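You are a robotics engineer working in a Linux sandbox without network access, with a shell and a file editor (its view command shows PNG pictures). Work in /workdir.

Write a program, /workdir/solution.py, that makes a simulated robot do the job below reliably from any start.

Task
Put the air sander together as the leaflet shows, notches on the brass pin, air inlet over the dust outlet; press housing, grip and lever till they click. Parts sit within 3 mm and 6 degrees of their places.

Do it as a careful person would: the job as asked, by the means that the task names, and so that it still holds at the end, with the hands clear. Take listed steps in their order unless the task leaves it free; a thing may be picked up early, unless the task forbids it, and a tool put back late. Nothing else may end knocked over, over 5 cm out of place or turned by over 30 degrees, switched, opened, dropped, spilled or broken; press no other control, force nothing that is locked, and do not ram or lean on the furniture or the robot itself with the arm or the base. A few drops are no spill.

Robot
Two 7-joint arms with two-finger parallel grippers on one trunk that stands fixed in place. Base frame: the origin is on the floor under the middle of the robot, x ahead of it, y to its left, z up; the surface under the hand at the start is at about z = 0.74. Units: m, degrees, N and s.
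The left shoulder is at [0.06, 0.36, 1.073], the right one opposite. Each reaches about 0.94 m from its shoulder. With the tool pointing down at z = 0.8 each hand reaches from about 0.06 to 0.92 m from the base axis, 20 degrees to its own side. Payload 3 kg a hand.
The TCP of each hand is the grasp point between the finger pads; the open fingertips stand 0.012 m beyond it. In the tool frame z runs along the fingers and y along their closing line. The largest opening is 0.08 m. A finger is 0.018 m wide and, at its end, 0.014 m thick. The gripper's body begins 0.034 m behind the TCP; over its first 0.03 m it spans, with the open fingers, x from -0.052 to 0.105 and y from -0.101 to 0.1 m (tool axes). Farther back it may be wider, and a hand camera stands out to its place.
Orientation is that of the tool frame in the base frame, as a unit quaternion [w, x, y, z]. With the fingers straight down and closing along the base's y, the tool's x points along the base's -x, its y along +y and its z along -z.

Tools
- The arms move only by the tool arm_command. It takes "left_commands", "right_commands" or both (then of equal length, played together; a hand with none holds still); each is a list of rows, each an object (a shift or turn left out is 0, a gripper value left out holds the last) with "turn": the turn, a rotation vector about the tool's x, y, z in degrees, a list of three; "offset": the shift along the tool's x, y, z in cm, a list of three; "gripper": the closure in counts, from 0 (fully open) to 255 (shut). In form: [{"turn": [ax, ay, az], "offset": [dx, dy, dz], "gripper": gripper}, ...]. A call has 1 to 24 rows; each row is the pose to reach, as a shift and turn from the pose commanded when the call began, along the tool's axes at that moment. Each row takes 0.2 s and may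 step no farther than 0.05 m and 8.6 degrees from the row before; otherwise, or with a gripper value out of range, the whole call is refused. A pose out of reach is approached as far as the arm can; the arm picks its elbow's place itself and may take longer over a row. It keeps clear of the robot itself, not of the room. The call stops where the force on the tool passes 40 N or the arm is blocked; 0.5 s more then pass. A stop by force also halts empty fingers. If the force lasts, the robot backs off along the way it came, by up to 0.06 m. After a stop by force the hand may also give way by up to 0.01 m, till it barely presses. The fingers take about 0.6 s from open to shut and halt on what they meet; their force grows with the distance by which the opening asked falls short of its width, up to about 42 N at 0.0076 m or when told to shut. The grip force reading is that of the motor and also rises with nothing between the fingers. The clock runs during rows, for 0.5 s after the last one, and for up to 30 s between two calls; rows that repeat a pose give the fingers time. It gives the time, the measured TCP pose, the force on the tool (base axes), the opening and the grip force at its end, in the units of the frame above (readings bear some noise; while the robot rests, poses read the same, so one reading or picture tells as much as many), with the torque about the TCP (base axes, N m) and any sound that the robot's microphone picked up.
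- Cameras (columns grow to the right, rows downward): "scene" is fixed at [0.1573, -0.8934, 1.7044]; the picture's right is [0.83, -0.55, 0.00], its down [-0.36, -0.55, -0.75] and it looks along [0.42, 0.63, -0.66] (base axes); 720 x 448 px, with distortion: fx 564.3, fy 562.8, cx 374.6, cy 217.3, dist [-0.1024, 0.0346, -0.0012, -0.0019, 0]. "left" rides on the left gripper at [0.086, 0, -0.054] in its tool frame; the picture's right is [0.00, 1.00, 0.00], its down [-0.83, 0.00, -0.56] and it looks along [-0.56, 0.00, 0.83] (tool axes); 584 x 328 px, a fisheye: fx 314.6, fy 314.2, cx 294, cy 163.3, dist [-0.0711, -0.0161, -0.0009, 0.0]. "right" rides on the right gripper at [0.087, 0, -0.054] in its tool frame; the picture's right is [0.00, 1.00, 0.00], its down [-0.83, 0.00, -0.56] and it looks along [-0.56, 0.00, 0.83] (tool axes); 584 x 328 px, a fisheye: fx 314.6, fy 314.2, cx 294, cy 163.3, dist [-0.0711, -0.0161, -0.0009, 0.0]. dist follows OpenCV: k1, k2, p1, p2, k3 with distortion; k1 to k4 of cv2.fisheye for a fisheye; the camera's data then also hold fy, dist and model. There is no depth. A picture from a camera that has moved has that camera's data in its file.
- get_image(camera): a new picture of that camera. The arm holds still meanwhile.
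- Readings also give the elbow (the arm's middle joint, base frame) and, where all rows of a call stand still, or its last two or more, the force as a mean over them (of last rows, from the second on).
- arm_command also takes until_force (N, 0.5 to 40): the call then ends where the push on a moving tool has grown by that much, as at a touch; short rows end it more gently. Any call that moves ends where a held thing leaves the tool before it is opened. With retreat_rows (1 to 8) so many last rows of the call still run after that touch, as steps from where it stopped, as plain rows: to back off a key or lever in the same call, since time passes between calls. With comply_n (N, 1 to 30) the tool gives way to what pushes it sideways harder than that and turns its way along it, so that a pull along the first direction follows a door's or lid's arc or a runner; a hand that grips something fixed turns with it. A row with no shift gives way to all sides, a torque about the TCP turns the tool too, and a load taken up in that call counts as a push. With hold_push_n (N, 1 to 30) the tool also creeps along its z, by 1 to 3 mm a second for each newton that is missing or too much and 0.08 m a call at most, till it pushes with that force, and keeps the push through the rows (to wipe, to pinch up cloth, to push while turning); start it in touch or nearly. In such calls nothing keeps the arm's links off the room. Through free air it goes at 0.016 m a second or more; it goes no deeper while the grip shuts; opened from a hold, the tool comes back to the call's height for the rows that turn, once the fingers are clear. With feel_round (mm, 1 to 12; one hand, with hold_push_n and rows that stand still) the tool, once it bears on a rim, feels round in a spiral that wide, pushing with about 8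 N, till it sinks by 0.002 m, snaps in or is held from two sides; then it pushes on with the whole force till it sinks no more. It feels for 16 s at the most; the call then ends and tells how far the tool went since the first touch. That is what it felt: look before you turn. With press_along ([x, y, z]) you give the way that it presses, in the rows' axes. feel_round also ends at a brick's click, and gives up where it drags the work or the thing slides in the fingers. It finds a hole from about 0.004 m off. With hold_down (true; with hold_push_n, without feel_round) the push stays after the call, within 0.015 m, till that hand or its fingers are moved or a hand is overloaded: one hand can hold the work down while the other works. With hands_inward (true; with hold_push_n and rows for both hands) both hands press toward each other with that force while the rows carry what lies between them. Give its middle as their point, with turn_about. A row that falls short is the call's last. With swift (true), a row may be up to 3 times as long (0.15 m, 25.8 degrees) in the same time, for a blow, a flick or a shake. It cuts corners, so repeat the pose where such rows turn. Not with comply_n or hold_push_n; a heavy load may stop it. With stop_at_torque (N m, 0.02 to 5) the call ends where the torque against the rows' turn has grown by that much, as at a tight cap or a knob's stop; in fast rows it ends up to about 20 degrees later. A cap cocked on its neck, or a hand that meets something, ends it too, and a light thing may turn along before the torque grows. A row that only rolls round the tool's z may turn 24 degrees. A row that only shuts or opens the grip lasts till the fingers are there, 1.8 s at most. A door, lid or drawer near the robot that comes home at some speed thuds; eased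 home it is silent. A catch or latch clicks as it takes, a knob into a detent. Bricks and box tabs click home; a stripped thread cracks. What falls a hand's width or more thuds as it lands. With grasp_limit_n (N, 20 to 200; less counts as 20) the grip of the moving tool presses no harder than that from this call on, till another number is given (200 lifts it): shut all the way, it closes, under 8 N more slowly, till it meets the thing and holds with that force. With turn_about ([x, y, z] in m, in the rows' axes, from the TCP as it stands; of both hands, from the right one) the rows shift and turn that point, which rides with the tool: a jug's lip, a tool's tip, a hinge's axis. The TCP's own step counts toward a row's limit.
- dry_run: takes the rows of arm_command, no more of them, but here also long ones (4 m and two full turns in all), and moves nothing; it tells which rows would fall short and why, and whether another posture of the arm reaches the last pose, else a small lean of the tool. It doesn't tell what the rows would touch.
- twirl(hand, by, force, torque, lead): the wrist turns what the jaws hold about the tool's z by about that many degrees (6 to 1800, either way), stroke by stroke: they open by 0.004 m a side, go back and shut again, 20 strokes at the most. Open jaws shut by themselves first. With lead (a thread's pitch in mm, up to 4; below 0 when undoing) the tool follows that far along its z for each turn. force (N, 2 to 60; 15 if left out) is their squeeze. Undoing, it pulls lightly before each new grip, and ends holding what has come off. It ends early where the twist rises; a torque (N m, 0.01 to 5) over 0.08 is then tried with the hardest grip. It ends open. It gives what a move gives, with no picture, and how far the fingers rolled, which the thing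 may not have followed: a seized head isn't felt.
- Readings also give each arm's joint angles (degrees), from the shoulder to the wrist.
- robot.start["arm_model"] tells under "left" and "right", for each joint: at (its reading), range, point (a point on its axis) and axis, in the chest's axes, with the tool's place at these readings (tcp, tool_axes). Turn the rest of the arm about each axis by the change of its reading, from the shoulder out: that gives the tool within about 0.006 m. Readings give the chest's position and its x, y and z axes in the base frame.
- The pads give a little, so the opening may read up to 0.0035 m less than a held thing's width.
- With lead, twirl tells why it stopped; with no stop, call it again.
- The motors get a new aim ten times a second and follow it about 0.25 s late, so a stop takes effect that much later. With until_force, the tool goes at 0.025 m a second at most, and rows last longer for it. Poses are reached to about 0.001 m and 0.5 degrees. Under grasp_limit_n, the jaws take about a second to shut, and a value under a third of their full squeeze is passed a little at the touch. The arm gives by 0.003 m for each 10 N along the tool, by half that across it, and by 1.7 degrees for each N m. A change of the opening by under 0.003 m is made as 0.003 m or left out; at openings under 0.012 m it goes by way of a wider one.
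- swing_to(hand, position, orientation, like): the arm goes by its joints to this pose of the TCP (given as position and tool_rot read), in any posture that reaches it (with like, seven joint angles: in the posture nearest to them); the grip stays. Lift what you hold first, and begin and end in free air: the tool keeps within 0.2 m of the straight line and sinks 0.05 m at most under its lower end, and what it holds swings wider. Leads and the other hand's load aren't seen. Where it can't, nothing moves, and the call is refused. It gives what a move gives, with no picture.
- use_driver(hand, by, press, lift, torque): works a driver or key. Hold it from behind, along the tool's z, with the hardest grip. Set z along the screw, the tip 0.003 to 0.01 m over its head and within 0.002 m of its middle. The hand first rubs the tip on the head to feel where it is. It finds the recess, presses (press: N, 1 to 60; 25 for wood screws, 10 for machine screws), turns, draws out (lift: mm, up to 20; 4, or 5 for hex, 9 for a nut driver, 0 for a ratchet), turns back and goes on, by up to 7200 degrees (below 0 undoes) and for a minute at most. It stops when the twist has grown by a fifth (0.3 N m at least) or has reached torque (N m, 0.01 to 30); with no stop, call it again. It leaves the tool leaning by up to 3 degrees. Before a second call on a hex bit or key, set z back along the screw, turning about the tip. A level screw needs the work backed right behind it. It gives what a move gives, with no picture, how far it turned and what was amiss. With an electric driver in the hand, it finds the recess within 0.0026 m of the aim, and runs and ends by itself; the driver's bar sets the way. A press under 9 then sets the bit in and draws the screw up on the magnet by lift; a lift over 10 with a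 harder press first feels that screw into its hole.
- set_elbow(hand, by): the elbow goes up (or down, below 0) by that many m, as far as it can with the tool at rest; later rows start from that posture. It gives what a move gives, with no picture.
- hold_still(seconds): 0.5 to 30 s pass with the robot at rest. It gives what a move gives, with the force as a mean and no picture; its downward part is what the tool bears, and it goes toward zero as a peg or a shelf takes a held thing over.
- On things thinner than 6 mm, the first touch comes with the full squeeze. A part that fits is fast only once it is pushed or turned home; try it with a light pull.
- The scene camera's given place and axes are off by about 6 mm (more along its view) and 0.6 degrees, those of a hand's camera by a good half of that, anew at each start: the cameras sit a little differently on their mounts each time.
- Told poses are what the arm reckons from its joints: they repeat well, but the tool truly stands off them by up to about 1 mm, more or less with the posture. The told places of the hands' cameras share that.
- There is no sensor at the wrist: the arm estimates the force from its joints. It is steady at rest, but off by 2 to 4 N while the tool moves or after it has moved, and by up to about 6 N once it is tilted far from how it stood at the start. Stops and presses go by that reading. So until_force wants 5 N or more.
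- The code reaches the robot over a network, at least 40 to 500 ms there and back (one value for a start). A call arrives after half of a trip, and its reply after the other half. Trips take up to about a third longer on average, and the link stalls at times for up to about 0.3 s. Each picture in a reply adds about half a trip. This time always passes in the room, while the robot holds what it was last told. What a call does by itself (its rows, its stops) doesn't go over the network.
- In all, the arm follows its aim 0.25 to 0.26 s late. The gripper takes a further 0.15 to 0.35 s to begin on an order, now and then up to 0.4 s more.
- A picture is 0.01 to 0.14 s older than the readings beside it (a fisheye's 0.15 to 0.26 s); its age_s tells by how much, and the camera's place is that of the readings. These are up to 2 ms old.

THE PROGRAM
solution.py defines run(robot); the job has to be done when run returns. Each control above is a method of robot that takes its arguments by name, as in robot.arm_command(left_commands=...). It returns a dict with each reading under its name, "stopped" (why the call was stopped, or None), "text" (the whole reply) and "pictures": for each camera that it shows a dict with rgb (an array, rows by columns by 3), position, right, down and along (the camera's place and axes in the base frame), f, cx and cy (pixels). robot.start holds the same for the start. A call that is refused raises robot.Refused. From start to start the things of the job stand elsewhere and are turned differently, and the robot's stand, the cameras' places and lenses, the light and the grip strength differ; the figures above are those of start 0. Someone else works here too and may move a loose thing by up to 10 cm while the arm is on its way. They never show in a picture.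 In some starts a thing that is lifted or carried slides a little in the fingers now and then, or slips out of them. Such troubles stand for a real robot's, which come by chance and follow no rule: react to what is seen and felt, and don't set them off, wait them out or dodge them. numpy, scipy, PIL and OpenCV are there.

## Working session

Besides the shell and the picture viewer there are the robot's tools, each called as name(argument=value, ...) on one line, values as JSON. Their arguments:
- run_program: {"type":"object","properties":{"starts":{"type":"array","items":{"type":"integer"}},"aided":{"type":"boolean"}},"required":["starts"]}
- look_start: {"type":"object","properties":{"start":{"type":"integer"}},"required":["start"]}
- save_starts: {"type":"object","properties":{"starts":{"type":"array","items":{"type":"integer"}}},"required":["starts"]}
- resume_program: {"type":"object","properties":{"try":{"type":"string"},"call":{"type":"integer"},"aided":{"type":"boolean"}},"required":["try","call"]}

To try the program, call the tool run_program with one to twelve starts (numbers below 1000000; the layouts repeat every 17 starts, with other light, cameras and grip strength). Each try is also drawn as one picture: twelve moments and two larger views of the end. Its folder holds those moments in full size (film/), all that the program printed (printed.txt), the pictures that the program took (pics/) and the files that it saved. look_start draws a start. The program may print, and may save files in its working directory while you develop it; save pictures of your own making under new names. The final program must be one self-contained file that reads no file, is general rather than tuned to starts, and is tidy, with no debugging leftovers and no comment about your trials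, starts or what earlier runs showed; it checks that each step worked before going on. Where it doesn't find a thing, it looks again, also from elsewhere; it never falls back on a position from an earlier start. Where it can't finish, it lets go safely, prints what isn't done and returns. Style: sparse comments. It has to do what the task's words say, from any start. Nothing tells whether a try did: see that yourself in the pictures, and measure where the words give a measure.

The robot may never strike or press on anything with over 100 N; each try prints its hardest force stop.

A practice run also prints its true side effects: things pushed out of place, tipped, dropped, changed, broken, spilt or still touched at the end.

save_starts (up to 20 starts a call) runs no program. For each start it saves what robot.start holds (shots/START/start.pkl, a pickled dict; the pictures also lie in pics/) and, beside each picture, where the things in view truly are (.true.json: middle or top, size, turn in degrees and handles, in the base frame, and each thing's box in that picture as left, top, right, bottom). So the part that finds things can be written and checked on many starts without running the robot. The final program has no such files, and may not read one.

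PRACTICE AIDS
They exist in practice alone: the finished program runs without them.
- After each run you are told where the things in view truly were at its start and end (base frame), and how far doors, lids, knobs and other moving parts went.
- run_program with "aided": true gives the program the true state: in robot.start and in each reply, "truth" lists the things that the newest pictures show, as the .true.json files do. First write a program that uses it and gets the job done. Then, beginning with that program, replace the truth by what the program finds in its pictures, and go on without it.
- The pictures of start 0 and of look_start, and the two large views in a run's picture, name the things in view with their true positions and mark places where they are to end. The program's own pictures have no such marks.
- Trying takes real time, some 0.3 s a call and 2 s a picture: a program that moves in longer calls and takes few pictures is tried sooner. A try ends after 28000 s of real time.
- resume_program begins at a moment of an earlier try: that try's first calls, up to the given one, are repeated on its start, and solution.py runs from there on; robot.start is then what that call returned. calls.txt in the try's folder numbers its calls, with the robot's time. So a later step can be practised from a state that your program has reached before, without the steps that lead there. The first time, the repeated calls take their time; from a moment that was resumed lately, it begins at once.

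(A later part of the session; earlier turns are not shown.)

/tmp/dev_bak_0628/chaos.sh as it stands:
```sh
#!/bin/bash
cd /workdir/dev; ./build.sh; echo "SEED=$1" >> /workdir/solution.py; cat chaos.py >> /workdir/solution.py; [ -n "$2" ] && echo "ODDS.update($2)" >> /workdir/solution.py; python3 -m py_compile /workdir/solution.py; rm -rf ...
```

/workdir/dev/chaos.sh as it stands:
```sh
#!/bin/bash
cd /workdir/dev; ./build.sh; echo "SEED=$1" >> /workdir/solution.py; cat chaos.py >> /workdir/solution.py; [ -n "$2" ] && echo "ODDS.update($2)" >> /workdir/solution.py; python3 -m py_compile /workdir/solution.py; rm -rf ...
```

```bash
cd /workdir/dev; cat m5_arm.py m6_plan.py
```

```text
# ---------------------------------------------------------------- the arms

SHOULDERS = {'left': np.array([0.06, 0.36, 1.073]), 'right': np.array([0.06, -0.36, 1.073])}
RESTS = {'left': shift(0.35, 0.5, 1.05), 'right': shift(0.35, -0.5, 1.05)}
LONGEST_REACH = 0.712
WIDEST_TWIST = 150.0
JOINT_RANGES = ((10, 165), (-125, 125), (15, 165), (-197, 107))


def wrist_from_shoulder(side, pose):
    return place_of(pose) + 0.207 * pose[:3, 2] - SHOULDERS[side]


def stretch(side, pose):
    wrist = wrist_from_shoulder(side, pose)
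    along = wrist @ pose[:3, 2]
    return math.hypot(along, np.linalg.norm(wrist - along * pose[:3, 2]) - 0.088)


def easy_yaw(side, pose):
    """The heading at which the last joint is in the middle of its range."""
    wrist = wrist_from_shoulder(side, pose)
    return math.degrees(math.atan2(wrist[1], wrist[0])) + (45 if side == 'right' else -45)


def twist(side, pose):
    return wrap(heading(pose) - easy_yaw(side, pose))


def reaches(side, pose):
    if stretch(side, pose) > LONGEST_REACH or abs(twist(side, pose)) > WIDEST_TWIST:
        return False
    return lean(pose) < 20 or all(low < angle < high for angle, (low, high) in zip(elbow_up(side, pose)[3:], JOINT_RANGES))


def elbow_up(side, pose):
    """Joint angles for this pose with the elbow above the line from shoulder to wrist."""
    upper, fore = 0.3266, 0.3928
    wrist, tool = wrist_from_shoulder(side, pose), -pose[:3, 2]
    forearm = outward = unit(wrist * (1, 1, 0))
    for _ in range(4):
        # The last joint sits beside the one before it; where the wrist is nearly straight, on its outer side.
        offset = unit(np.cross(tool, np.cross(forearm + 0.5 * (forearm @ tool) ** 8 * outward, tool)))
        x, y, up = wrist - 0.088 * offset
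        out = math.hypot(x, y)
        bend = math.acos(np.clip((out ** 2 + up ** 2 - upper ** 2 - fore ** 2) / (2 * upper * fore), -1, 1))
        shoulder = math.atan2(out, up) - math.atan2(fore * math.sin(bend), upper + fore * math.cos(bend)) - 0.255
        elbow = bend + 0.468
        forearm = np.array([x, y, 0]) / out * math.sin(shoulder + elbow) + UP * math.cos(shoulder + elbow)
    level, hinge, mirror = np.array([-y, x, 0]) / out, np.cross(offset, tool), 1 if side == 'right' else -1
    angles = np.degrees([mirror * math.atan2(y, x), shoulder, 0, elbow,
                         mirror * math.atan2(hinge @ np.cross(forearm, level), hinge @ level),
                         math.atan2(forearm @ offset, forearm @ tool),
                         mirror * math.atan2(offset @ pose[:3, 1], offset @ pose[:3, 0])])
    return [*angles[:6].tolist(), float(wrap(angles[6] + 45) - 45)]


def raised(pose, mm):
    return shift(z=mm * MM) @ pose


class Arm:
    def __init__(self, robot, side):
        self.robot = robot
        self.side = side
        self.mounting = np.zeros(6)
        self.height_error = 0.0
        self.read(robot.start)
        self.aim = self.pose
        self.clicked = False
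        self.load = None
        self.snags = []

    @property
    def parked(self):
        return apart(self.aim, RESTS[self.side]) < 10 * MM

    def strain(self, pose):
        """A cost that is zero for easy poses and infinite out of reach; poses that gave trouble cost more."""
        if not reaches(self.side, pose) or pose[1, 3] * (1 if self.side == 'right' else -1) > 0.22:
            return math.inf
        snags = sum(apart(pose, snag) < 20 * MM and angle_between(pose, snag) < 12 for snag in self.snags)
        return (twist(self.side, pose) / 100) ** 4 + (max(0, stretch(self.side, pose) - 0.62) / 0.06) ** 2 + 3 * snags

    def wrist_gap(self, pose, points):
        """The gap in mm between these points and the wrist, which comes low when the hand leans."""
        wrist = wrist_from_shoulder(self.side, pose)
        inward = unit(np.cross(pose[:3, 2], np.cross(pose[:3, 2], wrist * (1, 1, 0))))
        return np.linalg.norm(points - (SHOULDERS[self.side] + wrist + 0.088 * inward), axis=1).min(initial=1) / MM - 65

    def read(self, reply):
        w, x, y, z = reply[self.side + '_tool_rot']
        position = np.array(reply[self.side + '_position']) - self.height_error * UP
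        self.pose = frame(Rotation.from_quat([x, y, z, w]).as_matrix(), position) @ DOWN
        self.opening = reply[self.side + '_opening']

    def took(self, reply, target):
        """Takes in the reply to a move; tells whether it ran to its end."""
        self.read(reply)
        self.aim = self.pose if reply['stopped'] else target
        self.clicked |= bool(re.search(r'heard:.*(snap|click)', reply['text']))
        if self.load and ('left the tool' in str(reply['stopped']) or self.opening / MM < 0.9 * self.load.width - 0.8):
            kind, self.load = self.load.kind, None
            raise Dropped(kind, place_of(self.pose))
        return not reply['stopped']

    def set_height_error(self, error):
        self.height_error += error
        self.pose, self.aim = raised(self.pose, -error / MM), raised(self.aim, -error / MM)

    def send(self, poses, opening=None, **options):
        """Runs one call through these hand poses."""
        rows = []
        for pose in poses:
            step = DOWN @ inverse(self.aim) @ pose @ DOWN
            rows.append({'offset': (100 * place_of(step)).tolist(),
                         'turn': Rotation.from_matrix(step[:3, :3]).as_rotvec(degrees=True).tolist()})
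            if opening is not None:
                rows[-1]['gripper'] = int(round(255 * (1 - np.clip(opening / 80, 0, 1))))
        return self.took(self.robot.arm_command(**{self.side + '_commands': rows}, **options), poses[-1])

    def line(self, target, step):
        """Poses from the present aim to the target; the wrist turns the way its range allows."""
        ends = (self.aim, target)
        yaws = [easy_yaw(self.side, pose) + twist(self.side, pose) for pose in ends]
        tilts = [Rotation.from_matrix((pose @ turn(-yaw))[:3, :3]).as_rotvec() for pose, yaw in zip(ends, yaws)]
        way = place_of(target) - place_of(self.aim)
        swing = abs(yaws[1] - yaws[0]) + math.degrees(np.linalg.norm(tilts[1] - tilts[0]))
        count = max(1, math.ceil(np.linalg.norm(way) / (step * MM) - 1e-6), math.ceil(swing / 8))
        return [nudge([*(place_of(self.aim) + u * way), *(tilts[0] + u * (tilts[1] - tilts[0]))])
                @ turn(yaws[0] + u * (yaws[1] - yaws[0])) for u in np.arange(1, count + 1) / count]

    def glide(self, target, step=40.0, opening=None, **options):
        poses = self.line(target, step) + [target]
        return all(self.send(poses[k:k + 24], opening, **options) for k in range(0, len(poses), 24))

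    def move(self, target, step=40.0, opening=None):
        """A move through free air, in rows of at most step mm."""
        for _ in range(2):
            if not self.glide(target, step, opening):
                raise Trouble(f'the {self.side} arm was stopped on its way')
            if np.linalg.norm(place_of(self.pose) - place_of(target)) < 1.5 * MM and angle_between(self.pose, target) < 1:
                return
            self.aim = self.pose
        if np.linalg.norm(place_of(self.pose) - place_of(target)) > 4 * MM or angle_between(self.pose, target) > 3:
            raise FellShort(f'the {self.side} arm fell short')

    def swing(self, target):
        """Goes to the target in short joint moves, which keep the elbow up."""
        poses = self.line(target, 10)
        hops = math.ceil(max(np.linalg.norm(place_of(target) - place_of(self.aim)) / 0.16,
                             (lean(target) + lean(self.aim)) / 30) + 1e-6)
        for hop in range(1, hops + 1):
            pose = poses[max(0, round(hop * len(poses) / hops) - 1)]
            x, y, z, w = Rotation.from_matrix((pose @ DOWN)[:3, :3]).as_quat().tolist()
            try:
                reply = self.robot.swing_to(hand=self.side, position=(place_of(pose) + self.height_error * UP).tolist(),
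                                            orientation=[w, x, y, z], like=elbow_up(self.side, pose))
            except self.robot.Refused:
                self.move(pose, 25)
                continue
            if not self.took(reply, pose):
                raise Trouble(f'the {self.side} arm was stopped on its way')

    def home_in(self, target, tolerance=(0.25, 0.25), tries=8):
        """Comes down onto the target until the joints' friction leaves the hand close enough to it."""
        offset = np.zeros(3)
        for attempt in range(tries):
            aim = shift(*offset) @ target
            steps = ((1.5, 6), (0, 6), (0, 4), (0, 2), (0, 0), (0, 0))
            if not self.send([aim @ shift(side * MM, side * MM, up * MM) for side, up in steps]):
                raise Trouble(f'the {self.side} arm was stopped on its way')
            miss = place_of(self.pose) - place_of(target)
            slack = 1 + max(0, attempt - 2) * 0.25
            if np.all(np.abs(miss @ target[:3, :2]) < slack * np.array(tolerance) * MM):
                break
            offset -= np.clip(miss, -3 * MM, 3 * MM) * (0.9 if attempt == 0 else 0.5)

    def lower(self, target, step=1.5, force=7.0, axis=UP):
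        """Goes down along the axis to the target's depth, or till it touches; gives the mm left."""
        self.glide(shift(*axis * (axis @ place_of(target - self.aim))) @ self.aim, step, until_force=force)
        return float(axis @ place_of(self.pose - target)) / MM

    def set_opening(self, mm):
        self.send([self.aim] * 2, mm)

    def look(self):
        picture = self.robot.get_image(camera=self.side)['pictures'][self.side]
        return View(picture, place_of(self.pose), self.opening, self.mounting)


# ---------------------------------------------------------------- choosing grips

CRUISE = TABLE + 0.2

# The hand as boxes that are open upward (mm): back, front, half width and bottom. A finger's width counts from its pad.
FINGER = ((-10, 10, 16, -12), (-11, 11, 21, 8), (-12, 12, 28, 15))
BODY = ((-21, 21, 102, 35), (0, 53, 17, 44), (-106, 0, 13, 48), (-60, 80, 104, 104))
BODY_CORNERS = np.vstack([block((back, front), (-side, side), (bottom,)) for back, front, side, bottom in BODY])

# Height of the TCP on the part, and the opening that is read while it is held (mm).
Hold = namedtuple('Hold', 'height width')
HOLDS = {
    'plate': Hold(15.5, 46.8), 'rotor': Hold(24, 32.9), 'cylinder': Hold(24, 47.4), 'vane': Hold(29.5, 2.1),
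    'bearing': Hold(14.5, 22.4), 'housing': Hold(48, 57.2), 'grip': Hold(15, 54.5), 'lever': Hold(24.5, 20.5),
}

# A part's seat in the base's frame, and how far above it (mm) the part first engages, is let go,
# and may still stand once it is on.
Step = namedtuple('Step', 'name kind seat entry release proud')
STEPS = [
    Step('lower end plate', 'plate', shift(z=40 * MM), 57, 10.5, 2.5),
    Step('rotor', 'rotor', shift(z=50 * MM), 47, -1, 2.5),
    Step('cylinder', 'cylinder', shift(-0.2 * MM, 0, 50 * MM), 35.5, -1, 2.5),
    *(Step(f'vane {k + 1}', 'vane', turn(yaw) @ shift(radius * MM, 0, 50 * MM), 25.5, release, 19)
      for k, (yaw, radius, release) in enumerate(zip(SLOT_YAWS, (13, 13, 13, 12.5, 12.5), (11, 11, 11, 19, 19)))),
    Step('upper end plate', 'plate', shift(z=76 * MM), 21, -1, 2.5),
    Step('bearing', 'bearing', shift(z=86 * MM), 11, -1, 9.5),
    Step('housing', 'housing', shift(z=40 * MM), 46, 3, 7),
    Step('palm grip', 'grip', shift(z=93 * MM), 12, -1, 9),
    Step('lever', 'lever', shift(49.3 * MM, 0, 100.5 * MM), 7.5, -1, 4.5),
]
TWO_FACED = ('grip', 'lever')
PRESSED = ('bearing', 'housing', 'grip', 'lever')
CARRIERS = {'vane': 'rotor', 'grip': 'housing', 'lever': 'housing'}

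LEANS = [turn(0, 0, roll) @ turn(0, pitch) for pitch in range(-45, 46, 5) for roll in (0, 10, -10, 20, -20)]

# pick: the hand in the frame of the lying part; held: the part in the hand's frame; width and opening:
# the fingers' gap on the part and on the way to it (mm); twirl: the part's turn on its seat.
Grip = namedtuple('Grip', 'cost pick held width opening twirl', defaults=(0,))


def plain_grip(cost, hand, width, twirl=0):
    return Grip(cost, hand, inverse(hand), width, min(80.0, width + (26 if width < 5 or width > 50 else 21)), twirl)


def clearance(pose, opening, points, pinched=None):
    """The gap in mm between these points and the hand with all that is above it.

    For a pinch of the given width the fingers need hardly any gap, and what lies between them doesn't count.
    """
    x, y, z = carry(inverse(pose), points).T / MM
    near = (np.abs(x) < 145) & (np.abs(y) < 145) & ((z > 0) | (np.abs(x) < 50))
    if not near.any():
        return 40.0
    x, y, z = x[near], np.abs(y[near]), z[near]
    back, front, side, bottom = np.vstack([np.add(FINGER, (0, 0, opening / 2, 0)), BODY]).T[..., None]
    beyond = np.array([np.maximum(back - x, x - front), y - side, bottom - z])
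    gaps = np.sqrt((np.maximum(beyond, 0) ** 2).sum(0)) + np.minimum(beyond.max(0), 0)
    if pinched is not None:
        gaps[:3] = np.where(y < pinched / 2 + 2.6, 40, 4 * gaps[:3] + 8)
    return float(min(40, gaps.min()))


def headroom(pose, opening):
    """How far (mm) the hand may sink toward the bench: the fingertips may brush it, the body may not."""
    tips = pose[2, 3] / MM - np.abs(pose[2, :3]) @ (8, opening / 2 + 12, 12)
    return min(tips + 1, (BODY_CORNERS @ pose[2, :3] + pose[2, 3]).min() / MM - 4) - TABLE / MM


@lru_cache
def hand_skin(opening):
    fingers = [skin(block((back, front), side * (opening / 2 + np.array([0, width + 5])), (bottom, bottom + 20)), 7 * MM)
               for back, front, width, bottom in FINGER for side in (-1, 1)]
    body = [skin(block((back, front), (-side, side), (bottom, max(bottom + 5, 100))), 15 * MM)
            for back, front, side, bottom in BODY]
    return np.vstack(fingers + body)


def crowding(gap):
    return math.inf if gap < 2 else (max(0, 22 - gap) / 8) ** 2 + (max(0, 8 - gap) / 1.5) ** 2


def grips_to_fit(step, pocketed=False):
    """Ways to take a part so that it can go straight to its seat."""
    kind, (height, width) = step.kind, HOLDS[step.kind]
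    up = shift(z=height * MM)
    if kind == 'vane':
        # The fingers sit outward of the vane's middle to clear the shaft. A leaning hand tips the vane upright in it.
        pivot = shift(z=4.5 * MM)
        for flip, tip, twirl in itertools.product((0, 180), (0, 4, -4) if pocketed else (0, 4, -4, 8, -8), (0, 180)):
            hand = shift(3 * MM if twirl == 0 else -3 * MM) @ up
            grip = plain_grip((tip / 4) ** 2 + (twirl == 0), hand, width, twirl)
            yield grip._replace(pick=turn(flip) @ pivot @ turn(0, 0, tip) @ inverse(pivot) @ hand)
        return
    if kind == 'lever':
        hands = [(2 * (yaw == 0), shift(-4 * MM) @ up @ turn(yaw)) for yaw in (0, 180)]
    else:
        widest = {'plate': 60, 'cylinder': 60, 'housing': 40}.get(kind, 90)
        hands = [((abs(wrap(yaw, 180)) / 40) ** 2 * (widest < 90), up @ turn(yaw))
                 for yaw in range(0, 360, 10) if abs(wrap(yaw, 180)) <= widest]
    twirls = {'rotor': SLOT_YAWS, 'bearing': range(0, 360, 45), 'grip': range(0, 360, 45)}.get(kind, (0,))
    for (cost, hand), twirl in itertools.product(hands, twirls):
        # The fingers have to pass beside the pin and the lever's socket.
        if kind not in ('rotor', 'grip') or abs(wrap(twirl + heading(hand), 180)) < 45:
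            yield plain_grip(cost, hand, width, twirl)


def vane_pinches():
    """Ways to pinch a vane however it lies."""
    middle = middle_of('vane')
    flips = [middle @ turn(*angles) @ inverse(middle) for angles in ((0,), (180,), (0, 180), (0, 0, 180))]
    for order in itertools.permutations(range(3)):
        x, _, z = np.eye(3)[list(order)]
        length, width, depth = np.array([4.9, 1.4, 12.5])[list(order)]
        tips = middle @ frame(np.stack([x, np.cross(z, x), z], 1)) @ shift(z=max(1.5 * (depth > 2) - depth, depth - 8) * MM)
        stances = [(side * (length + back), 0, 1 + back / 3) for side in (-1, 1) for back in (0, 3)]
        stances += [(0, pitch, abs(pitch) / 7) for pitch in (0, 14, -14, 28, -28, 40)]
        for (along, pitch, cost), flip in itertools.product(stances, flips):
            touch = tips @ shift(np.clip(along, 4 - length, length - 4) * MM * (order[0] == 2))
            hand = (tips @ shift(along * MM, 0, 3 * abs(math.sin(math.radians(pitch))) * MM) @ turn(0, pitch)
                    @ shift(-6 * np.sign(pitch) * MM, 0, 12 * MM))
            # Closing fingers turn a lying vane into line with them.
            for yaw in (0, 20, -20) if order[0] == 2 else (0,):
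                yield Grip(cost + abs(yaw) / 8 + (order[1] == 2), flip @ touch @ turn(yaw) @ inverse(touch) @ hand,
                           inverse(hand), 2 * width - 0.7, 2 * width + 10)


def stand_pinches():
    """Ways to pinch one of the stand's pocket blocks by its ends."""
    for x, yaw, pitch in itertools.product(POCKET_XS[:3], (90, -90), (0, 10, -10, 20, -20)):
        hand = shift(x * MM, 0, (7.5 + 9 * abs(math.sin(math.radians(pitch)))) * MM) @ turn(yaw, pitch) @ shift(z=12 * MM)
        yield Grip(abs(x) / 8 + abs(pitch) / 7, hand, inverse(hand), 18.3, 26)


def pinch_lines(kind):
    """Frames whose y axes are lines along which a part can be pinched, with its width there and the TCP's distances (mm)."""
    depths, upward = (3, 7, 11), turn(0, 0, 90)
    if kind == 'lever':
        return [*((shift(x * MM, 0, 17.5 * MM), width, depths) for x, width in ((-4, 20.5), (-27, 22.5), (-50, 24.3))),
                *((shift(x * MM, 0, 18 * MM) @ upward, 7.8, (3, 9, 15)) for x in (-27, -50)),
                (shift(-27 * MM, 0, 17 * MM) @ turn(90), 69.5, depths)]
    levels = (12, 26, 44) if kind == 'housing' else (7 if kind == 'grip' else HEIGHTS[kind] / 2,)
    lines = [(shift(z=z * MM) @ turn(yaw), HOLDS[kind].width, depths) for z in levels for yaw in range(0, 180, 15)]
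    if kind == 'housing':
        lines += [(shift(49 * MM, 0, 38 * MM), 25.5, depths), (shift(49 * MM, 0, 58 * MM), 23.5, depths)]
    elif kind != 'grip':
        lines += [(middle_of(kind) @ upward, HEIGHTS[kind] - 0.7, HOLDS[kind].width / 2 + np.array([-5, 1]))]
    return lines


def pinches(kind, pose, exact=False):
    """Ways to take a part however it lies. Unless they are exact, the closing fingers may turn it into line with them."""
    if kind == 'vane':
        yield from vane_pinches()
        return
    stances = [(abs(pitch) / 10, turn(flip, pitch)) for flip in (0, 180) for pitch in (0, 12, -12, 24, -24, 36, -36)]
    to_part = inverse(pose)
    for line, width, depths in pinch_lines(kind):
        x, y, z = (pose @ line)[:3, 1]
        middle, yaw, slope = shift(*place_of(pose @ line)), math.degrees(math.atan2(-x, y)), math.degrees(math.asin(0.9999 * z))
        if abs(slope) > 45:
            continue
        curved = width > 50 if kind == 'housing' else kind != 'lever' and abs(line[2, 1]) < 0.5
        skews = [(0, 0)]
        if not exact and not curved:
            skews += [(20, 0), (-20, 0)] + [(0, float(np.clip(slope, -22, 22)))] * (abs(slope) > 5)
        aligned = to_part @ middle @ turn(yaw, 0, slope)
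        for off_yaw, off_roll in skews:
            skewed, skew = to_part @ middle @ turn(yaw + off_yaw, 0, slope - off_roll), math.hypot(off_yaw, off_roll)
            for (cost, stance), depth, play in itertools.product(stances, depths, (18,) if exact else (18, 8)):
                tail = stance @ shift(z=depth * MM)
                held, opening = inverse(aligned @ tail), min(80, width + play + 0.6 * skew + 4 * (kind == 'grip'))
                # On a curved side the pads have to reach well past the middle.
                if not (curved and depth > 7 and abs(held[2, 2]) < 0.7) and headroom(pose @ skewed @ tail, opening) > 0:
                    yield Grip(cost + abs(slope - off_roll) / 8 + skew / 5 + (depth - depths[0]) / 8 + 2 * (play < 18) + (width > 60),
                               skewed @ tail, held, width, opening)


def misfit(kind, grip):
    """The cost of a part's own bulk coming near the hand."""
    if kind in ('vane', 'stand'):
        return 0
    return crowding(2 * clearance(inverse(grip.held), grip.opening, SKINS[kind], grip.width)) / 4


def setting_down(kind, held, opening):
    """A held part's pose as it is let go on the bench: upright if the hand can lean that far, or else as low as it will lie."""
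    def lowered(hand):
        hand = shift(z=TABLE - lowest(kind, hand @ held)) @ hand
        fall = max(0.0, -headroom(hand, opening))
        pose = raised(hand, fall) @ held
        poise = slant(kind, pose) if slant(kind, pose) < 15 else 20 + 4 * ((pose @ middle_of(kind))[2, 3] - TABLE) / MM
        return poise + 3 * fall + lean(hand) / 10, shift(*-(pose @ middle_of(kind))[:2, 3]) @ pose

    return min(map(lowered, LEANS), key=lambda entry: entry[0])[1]


@lru_cache
def grips_to_take_over(kind):
    """Grips from which a vane can go to its slot, and another part be set down upright."""
    if kind == 'vane':
        grips = [grip for grip in grips_to_fit(STEPS[3]) if lean(grip.pick) < 1]
    else:
        grips = [grip._replace(cost=grip.cost + misfit(kind, grip)) for grip in pinches(kind, on_table(kind, (0, 0)), exact=True)]
    ends = [np.eye(4), turned_over(kind)] if kind in REVERSIBLE else [np.eye(4)]
    return [grip._replace(pick=end @ grip.pick) for grip in grips for end in ends if grip.cost < 6]


def way_to_pass(kind, first, *costs):
    """The best grip for the other hand on a part that is held by this first one, with its cost."""
    giver = carry(inverse(first.held), hand_skin(first.width))
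    return cheapest((grip for grip in grips_to_take_over(kind) if first.held[2, :3] @ grip.pick[:3, 2] < 0.1),
                    lambda grip: grip.cost, lambda grip: crowding(clearance(grip.pick, grip.opening, giver, grip.width) - 6),
                    *costs)


def rights_itself(kind, grip):
    """Whether a part can be set down upright from this grip. A vane never is, as it would hardly stand."""
    return kind != 'vane' and slant(kind, setting_down(kind, grip.held, grip.width + 24)) < 15


def righting_cost(kind, grip, known={}):
    key = kind, np.round(grip.held, 3).tobytes()
    if key not in known:
        known[key] = 0 if rights_itself(kind, grip) else 2 + way_to_pass(kind, grip)[1]
    return known[key]


def meeting_poses(left, right):
    """Poses in mid-air for a part in whose frame the two hands lie like this."""
    across = unit(left[:3, 2] - right[:3, 2])
    ahead = unit(np.cross(across, left[:3, 2] + 0.1 * left[:3, 1] + 0.01 * left[:3, 0]))
    between = inverse(frame(np.stack([ahead, across, np.cross(ahead, across)], 1), place_of(left + right) / 2))
    return [shift(0.48, 0, TABLE + 0.3) @ turn(yaw, spin) @ between for yaw in (0, 20, -20) for spin in range(0, 360, 15)]
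```

```bash
cd /workdir/dev; cat n2.py | head -60; ./chaos.sh 5
```

```text
from n1 import *
for run in sys.argv[1:]:
    V=logviews(run);T=open(f'../runs/{run}/trace.txt').read().split('\n');seen=set()
    for i,l in enumerate(T):
        m=re.match(r'\s*(\d+)\s+> relocate (\w+)\[(\S+) (\S+) (\S+) \| (\S+) (\S+) (\S+)\] \(view(\d+) view(\d+)\)',l)
        if not m: continue
        kind=m[2];vs=[V[int(m[9])],V[int(m[10])]];pose=shift(*[float(m[k])*MM for k in (3,4,5)])@turn(*[float(m[k]) for k in (6,7,8)]);mid=place_of(pose@middle_of(kind))
        tr=[c for v in vs for c in truths(v,kind) if np.linalg.norm(c-mid)<.05]
        if not tr or (kind,tuple(np.round(tr[0],3))) in seen: continue
        seen.add((kind,tuple(np.round(tr[0],3))))
        J=jobat(V,vs[1]);th=min([t for t in J.loose if t.kind==kind],key=lambda t:apart(t.middle,shift(*mid)))
        p,s=locate(kind,mid,vs,J.lookalikes(kind,(th,)))
        old=[x for x in T[i:i+8] if ' locate ' in x]
        print(run[4:],m[1],kind,'true',np.round(tr[0]*1e3),'new',None if p is None else re.sub(r'\.\d+','',show(p))+f' {s:.2f} gap{(lowest(kind,p)-TABLE)*1e3:.1f}','old',re.sub(r'\.\d+ ',' ',old[0].split('->')[1]) if old else '',flush=True)
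2306 /workdir/solution.py
```

run_program(starts=[7,13,15,16], aided=true)

```text
start 7: the program ran to its end; ended at 2493 s after 1425 calls; force stops 0; side effects: none; picture: runs/022_start7/film.png
truly, at the start (base frame, m): sander base middle [0.529, -0.007, 0.788], turned 4.0 degrees; end plate middle [0.542, 0.243, 0.745], turned 11.0 degrees; end plate middle [0.522, 0.114, 0.745], turned 76.0 degrees; motor cylinder middle [0.677, 0.107, 0.753], turned 123.0 degrees; slotted rotor middle [0.675, 0.266, 0.753], turned -123.0 degrees; rotor vane middle [0.793, -0.157, 0.759], turned -82.0 degrees; rotor vane middle [0.799, -0.197, 0.759], turned -82.0 degrees; rotor vane middle [0.804, -0.236, 0.759], turned -82.0 degrees; rotor vane middle [0.81, -0.276, 0.759], turned -82.0 degrees; rotor vane middle [0.816, -0.315, 0.759], turned -82.0 degrees; ball bearing middle [0.753, 0.138, 0.744], turned 29.0 degrees; sander housing middle [0.549, -0.181, 0.774], turned 152.0 degrees; palm grip middle [0.587, 0.392, 0.749], turned 93.0 degrees; throttle lever middle [0.673, 0.02, 0.746], turned -114.0 degrees; lever rest middle [0.7, -0.285, 0.747], turned -90.0 degrees; vane stand middle [0.804, -0.236, 0.747], turned -82.0 degrees
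truly, at the end (base frame, m): sander base middle [0.529, -0.007, 0.789], turned 4.0 degrees; end plate middle [0.526, 0.08, 0.745], turned 5.0 degrees; end plate middle [0.524, 0.067, 0.758], turned 23.0 degrees; motor cylinder middle [0.677, 0.107, 0.753], turned 123.0 degrees; slotted rotor middle [0.675, 0.266, 0.753], turned -123.0 degrees; rotor vane middle [0.793, -0.157, 0.759], turned -82.0 degrees; rotor vane middle [0.799, -0.197, 0.759], turned -82.0 degrees; rotor vane middle [0.804, -0.236, 0.759], turned -82.0 degrees; rotor vane middle [0.816, -0.315, 0.759], turned -82.0 degrees; ball bearing middle [0.753, 0.138, 0.744], turned 29.0 degrees; sander housing middle [0.549, -0.181, 0.774], turned 152.0 degrees; palm grip middle [0.587, 0.392, 0.749], turned 93.0 degrees; throttle lever middle [0.673, 0.02, 0.746], turned -114.0 degrees
test drop: plate
the plate has slipped out of the fingers
test drop: plate
the plate has slipped out of the fingers
no plate can be found
not fitted: lower end plate, rotor, cylinder, vane 1, vane 2, vane 3, vane 4, vane 5, upper end plate, bearing, housing, palm grip, lever
calls 1425 clock 2492.8

start 13: the program ran to its end; ended at 1493 s after 885 calls; force stops 0; side effects: as bearing on the floor; picture: runs/022_start13/film.png
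truly, at the start (base frame, m): sander base middle [0.581, -0.029, 0.788], turned -176.0 degrees; end plate middle [0.429, 0.094, 0.745], turned -142.0 degrees; end plate middle [0.411, -0.002, 0.745], turned 150.0 degrees; motor cylinder middle [0.628, 0.264, 0.753], turned -72.0 degrees; slotted rotor middle [0.595, -0.225, 0.753], turned 45.0 degrees; rotor vane middle [0.706, -0.143, 0.759], turned -99.0 degrees; rotor vane middle [0.699, -0.182, 0.759], turned -99.0 degrees; rotor vane middle [0.693, -0.222, 0.759], turned -99.0 degrees; rotor vane middle [0.687, -0.261, 0.759], turned -99.0 degrees; rotor vane middle [0.68, -0.301, 0.759], turned -99.0 degrees; ball bearing middle [0.416, 0.16, 0.744], turned -133.0 degrees; sander housing middle [0.419, -0.294, 0.774], turned 114.0 degrees; palm grip middle [0.468, 0.287, 0.749], turned 103.0 degrees; throttle lever middle [0.38, -0.161, 0.746], turned 97.0 degrees; lever rest middle [0.6, -0.335, 0.747], turned -90.0 degrees; vane stand middle [0.693, -0.222, 0.747], turned -99.0 degrees
truly, at the end (base frame, m): sander base middle [0.581, -0.029, 0.788], turned -176.0 degrees; end plate middle [0.592, -0.028, 0.785], turned -176.0 degrees; end plate middle [0.593, -0.029, 0.821], turned -176.0 degrees; motor cylinder middle [0.592, -0.029, 0.803], turned -176.0 degrees; sander housing middle [0.419, -0.294, 0.774], turned 114.0 degrees; palm grip middle [0.468, 0.287, 0.749], turned 103.0 degrees; throttle lever middle [0.38, -0.161, 0.746], turned 97.0 degrees; lever rest middle [0.602, -0.337, 0.747], turned -88.0 degrees
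test drop: rotor
the rotor has slipped out of the fingers
test drop: rotor
the rotor has slipped out of the fingers
the vane has slipped out of the fingers
test drop: vane
the vane has slipped out of the fingers
test drop: bearing
the bearing has slipped out of the fingers
no bearing can be found
not fitted: bearing, housing, palm grip, lever
calls 885 clock 1493.3

start 15: the program ran to its end; ended at 683 s after 453 calls; force stops 0; side effects: none; picture: runs/022_start15/film.png
truly, at the start (base frame, m): sander base middle [0.698, 0.005, 0.788], turned -93.0 degrees; end plate middle [0.548, -0.017, 0.745], turned -145.0 degrees; end plate middle [0.723, 0.219, 0.745], turned 156.0 degrees; motor cylinder middle [0.617, 0.261, 0.753], turned -70.0 degrees; slotted rotor middle [0.56, 0.055, 0.753], turned 88.0 degrees; rotor vane middle [0.827, -0.112, 0.759], turned -85.0 degrees; rotor vane middle [0.83, -0.152, 0.759], turned -85.0 degrees; rotor vane middle [0.833, -0.192, 0.759], turned -85.0 degrees; rotor vane middle [0.837, -0.231, 0.759], turned -85.0 degrees; rotor vane middle [0.84, -0.271, 0.759], turned -85.0 degrees; ball bearing middle [0.835, 0.07, 0.744], turned -122.0 degrees; sander housing middle [0.609, -0.173, 0.774], turned 114.0 degrees; palm grip middle [0.739, 0.336, 0.749], turned 12.0 degrees; throttle lever middle [0.631, -0.33, 0.746], turned -12.0 degrees; lever rest middle [0.75, -0.285, 0.747], turned -90.0 degrees; vane stand middle [0.833, -0.192, 0.747], turned -85.0 degrees
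truly, at the end (base frame, m): sander base middle [0.697, 0.005, 0.789], turned -93.0 degrees; end plate middle [0.588, -0.003, 0.745], turned -119.0 degrees; end plate middle [0.723, 0.219, 0.745], turned 156.0 degrees; motor cylinder middle [0.617, 0.261, 0.753], turned -70.0 degrees; slotted rotor middle [0.698, 0.017, 0.793], turned 51.0 degrees; ball bearing middle [0.835, 0.07, 0.744], turned -122.0 degrees; sander housing middle [0.609, -0.173, 0.774], turned 114.0 degrees; palm grip middle [0.739, 0.336, 0.749], turned 12.0 degrees; throttle lever middle [0.631, -0.33, 0.746], turned -12.0 degrees
test drop: plate
the plate has slipped out of the fingers
the left arm fell short
the left arm fell short
the left arm fell short
the left arm fell short
the left arm fell short
the left arm fell short
the left arm fell short
the left arm fell short
the left arm fell short
the left arm fell short
the left arm fell short
the left arm fell short
the left arm fell short
the left arm fell short
the left arm fell short
the left arm fell short
the left arm fell short
the left arm fell short
the left arm fell short
it has not worked after many tries
not fitted: rotor, cylinder, vane 1, vane 2, vane 3, vane 4, vane 5, upper end plate, bearing, housing, palm grip, lever
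calls 436 clock 683.1

start 16: the program ran to its end; ended at 1308 s after 699 calls; force stops 0; side effects: none; picture: runs/022_start16/film.png
truly, at the start (base frame, m): sander base middle [0.612, -0.092, 0.788], turned -91.0 degrees; end plate middle [0.78, 0.055, 0.745], turned 110.0 degrees; end plate middle [0.659, 0.202, 0.745], turned -84.0 degrees; motor cylinder middle [0.494, -0.1, 0.753], turned 56.0 degrees; slotted rotor middle [0.728, -0.05, 0.753], turned -104.0 degrees; rotor vane middle [0.751, -0.188, 0.759], turned -87.0 degrees; rotor vane middle [0.753, -0.228, 0.759], turned -87.0 degrees; rotor vane middle [0.755, -0.268, 0.759], turned -87.0 degrees; rotor vane middle [0.758, -0.308, 0.759], turned -87.0 degrees; rotor vane middle [0.76, -0.348, 0.759], turned -87.0 degrees; ball bearing middle [0.762, 0.227, 0.744], turned 128.0 degrees; sander housing middle [0.491, -0.253, 0.774], turned 155.0 degrees; palm grip middle [0.689, 0.068, 0.749], turned -132.0 degrees; throttle lever middle [0.788, -0.091, 0.746], turned -78.0 degrees; lever rest middle [0.65, -0.335, 0.747], turned -90.0 degrees; vane stand middle [0.755, -0.268, 0.747], turned -87.0 degrees
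truly, at the end (base frame, m): sander base middle [0.612, -0.092, 0.788], turned -91.0 degrees; end plate middle [0.78, 0.055, 0.745], turned 110.0 degrees; end plate middle [0.612, -0.08, 0.785], turned -90.0 degrees; motor cylinder middle [0.612, -0.087, 0.816], turned 4.0 degrees; slotted rotor middle [0.612, -0.08, 0.803], turned -45.0 degrees; rotor vane middle [0.751, -0.188, 0.759], turned -87.0 degrees; rotor vane middle [0.753, -0.228, 0.759], turned -87.0 degrees; rotor vane middle [0.755, -0.268, 0.759], turned -87.0 degrees; rotor vane middle [0.758, -0.308, 0.759], turned -87.0 degrees; rotor vane middle [0.76, -0.348, 0.759], turned -87.0 degrees; ball bearing middle [0.762, 0.227, 0.744], turned 128.0 degrees; sander housing middle [0.491, -0.253, 0.774], turned 155.0 degrees; palm grip middle [0.689, 0.068, 0.749], turned -132.0 degrees; throttle lever middle [0.788, -0.091, 0.746], turned -78.0 degrees
the rotor is not where it was
test drop: cylinder
the cylinder has slipped out of the fingers
no cylinder can be found
not fitted: cylinder, vane 1, vane 2, vane 3, vane 4, vane 5, upper end plate, bearing, housing, palm grip, lever
calls 699 clock 1307.8
```

```bash
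cd /workdir/dev; cat ev.sh t.sh; ./ev.sh 022_start7 0 400 | cut -c1-220 | tail -60
```

```text
#!/bin/bash
# ev.sh RUN from to [width]: events only
awk -v a=$2 -v b=$3 '$1>=a && $1<=b' /workdir/runs/$1/trace.txt | sed 's/the force on the tool changed by as much as was asked; the commanded pose now lies on the row.s line, as far along as the tool got/touch/; s/ 0\.0 0\.0\]/]/g; s/\.[0-9][0-9]* / /g; s/  */ /g' | grep "CHAOS\|locate\|> pick\|> put_aside\|> hand_over\|> survey\|> search\|X advance\|heard\|> draw\|> make_way\|= examine\|REFUSED\|= inspect -> False\|> press" | cut -c1-${4:-140}
#!/bin/bash
# t.sh RUN from to : compact trace
awk -v a=$2 -v b=$3 '$1>=a && $1<=b' /workdir/runs/$1/trace.txt | sed 's/the force on the tool changed by as much as was asked; the commanded pose now lies on the row.s line, as far along as the tool got/touch/; s/ 0\.0 0\.0\]/]/g; s/  */ /g' | grep -v "> aim_point\|= inspect\|= find\|> find\|> let_go\|= advance\|touch$" | cut -c1-${4:-130}
 205 locate plate -> ([267 106 789 | 55.8] 0.01)
 205 = relocate -> False
 209 > relocate plate[325 123 775 | 0 0 90.0] (view205 view209)
 209 locate plate -> ([295 166 771 | -80.3] 0.11)
 209 = relocate -> False
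 209 = inspect -> False
 217 > relocate plate[517 -2 805 | 4 0 90.0] (view213 view217)
 217 locate plate -> ([518 -5 787 | -166 0 180.0] 0.20)
 217 = relocate -> False
 221 > relocate plate[517 -2 805 | 4 0 90.0] (view217 view221)
 221 locate plate -> ([518 -6 787 | 122 0 180.0] 0.22)
 221 = relocate -> False
 221 = inspect -> False
 221 > survey 
 261 > relocate plate[525 63 765 | 0 0 90.0] (view257 view261)
 261 locate plate -> ([524 66 752 | -126.6] 0.56)
 261 = relocate -> False
 265 > relocate plate[525 63 765 | 0 0 90.0] (view261 view265)
 265 locate plate -> ([524 66 752 | -66.5] 0.54)
 265 = relocate -> False
 265 = inspect -> False
 280 > relocate plate[904 -81 765 | 0 0 90.0] (view276 view280)
 280 locate plate -> (None 0.00)
 280 = relocate -> False
 280 = inspect -> False
 295 > relocate plate[866 332 768 | 0 0 90.0] (view291 view295)
 295 locate plate -> (None 0.00)
 295 = relocate -> False
 299 > relocate plate[866 332 768 | 0 0 90.0] (view295 view299)
 299 locate plate -> ([889 327 737 | 5.7] 0.30)
 299 = relocate -> False
 299 = inspect -> False
 309 > relocate plate[517 -2 805 | 4 0 90.0] (view305 view309)
 309 locate plate -> ([518 -5 787 | -18 0 180.0] 0.19)
 309 = relocate -> False
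 313 > relocate plate[517 -2 805 | 4 0 90.0] (view309 view313)
 313 locate plate -> ([518 -6 787 | 168 0 180.0] 0.21)
 313 = relocate -> False
 313 = inspect -> False
 313 > survey 
 352 > relocate plate[536 41 742 | 0 0 90.0] (view348 view352)
 352 locate plate -> ([523 65 752 | -6.1] 0.46)
 352 = relocate -> False
 356 > relocate plate[536 41 742 | 0 0 90.0] (view352 view356)
 356 locate plate -> ([523 66 753 | -71.1] 0.44)
 356 = relocate -> False
 356 = inspect -> False
 362 = inspect -> False
 373 > relocate plate[526 63 765 | 0 0 90.0] (view369 view373)
 373 locate plate -> ([524 66 752 | -140.7] 0.53)
 373 = relocate -> False
 377 > relocate plate[526 63 765 | 0 0 90.0] (view373 view377)
 377 locate plate -> ([523 67 752 | -29.6] 0.47)
 377 = relocate -> False
 377 = inspect -> False
 385 > relocate plate[522 80 740 | 23.3] (view381 view385)
 385 locate plate -> ([522 70 755 | 60.9] 0.27)
 385 = relocate -> False
 385 = inspect -> False
 385 > search plate
```

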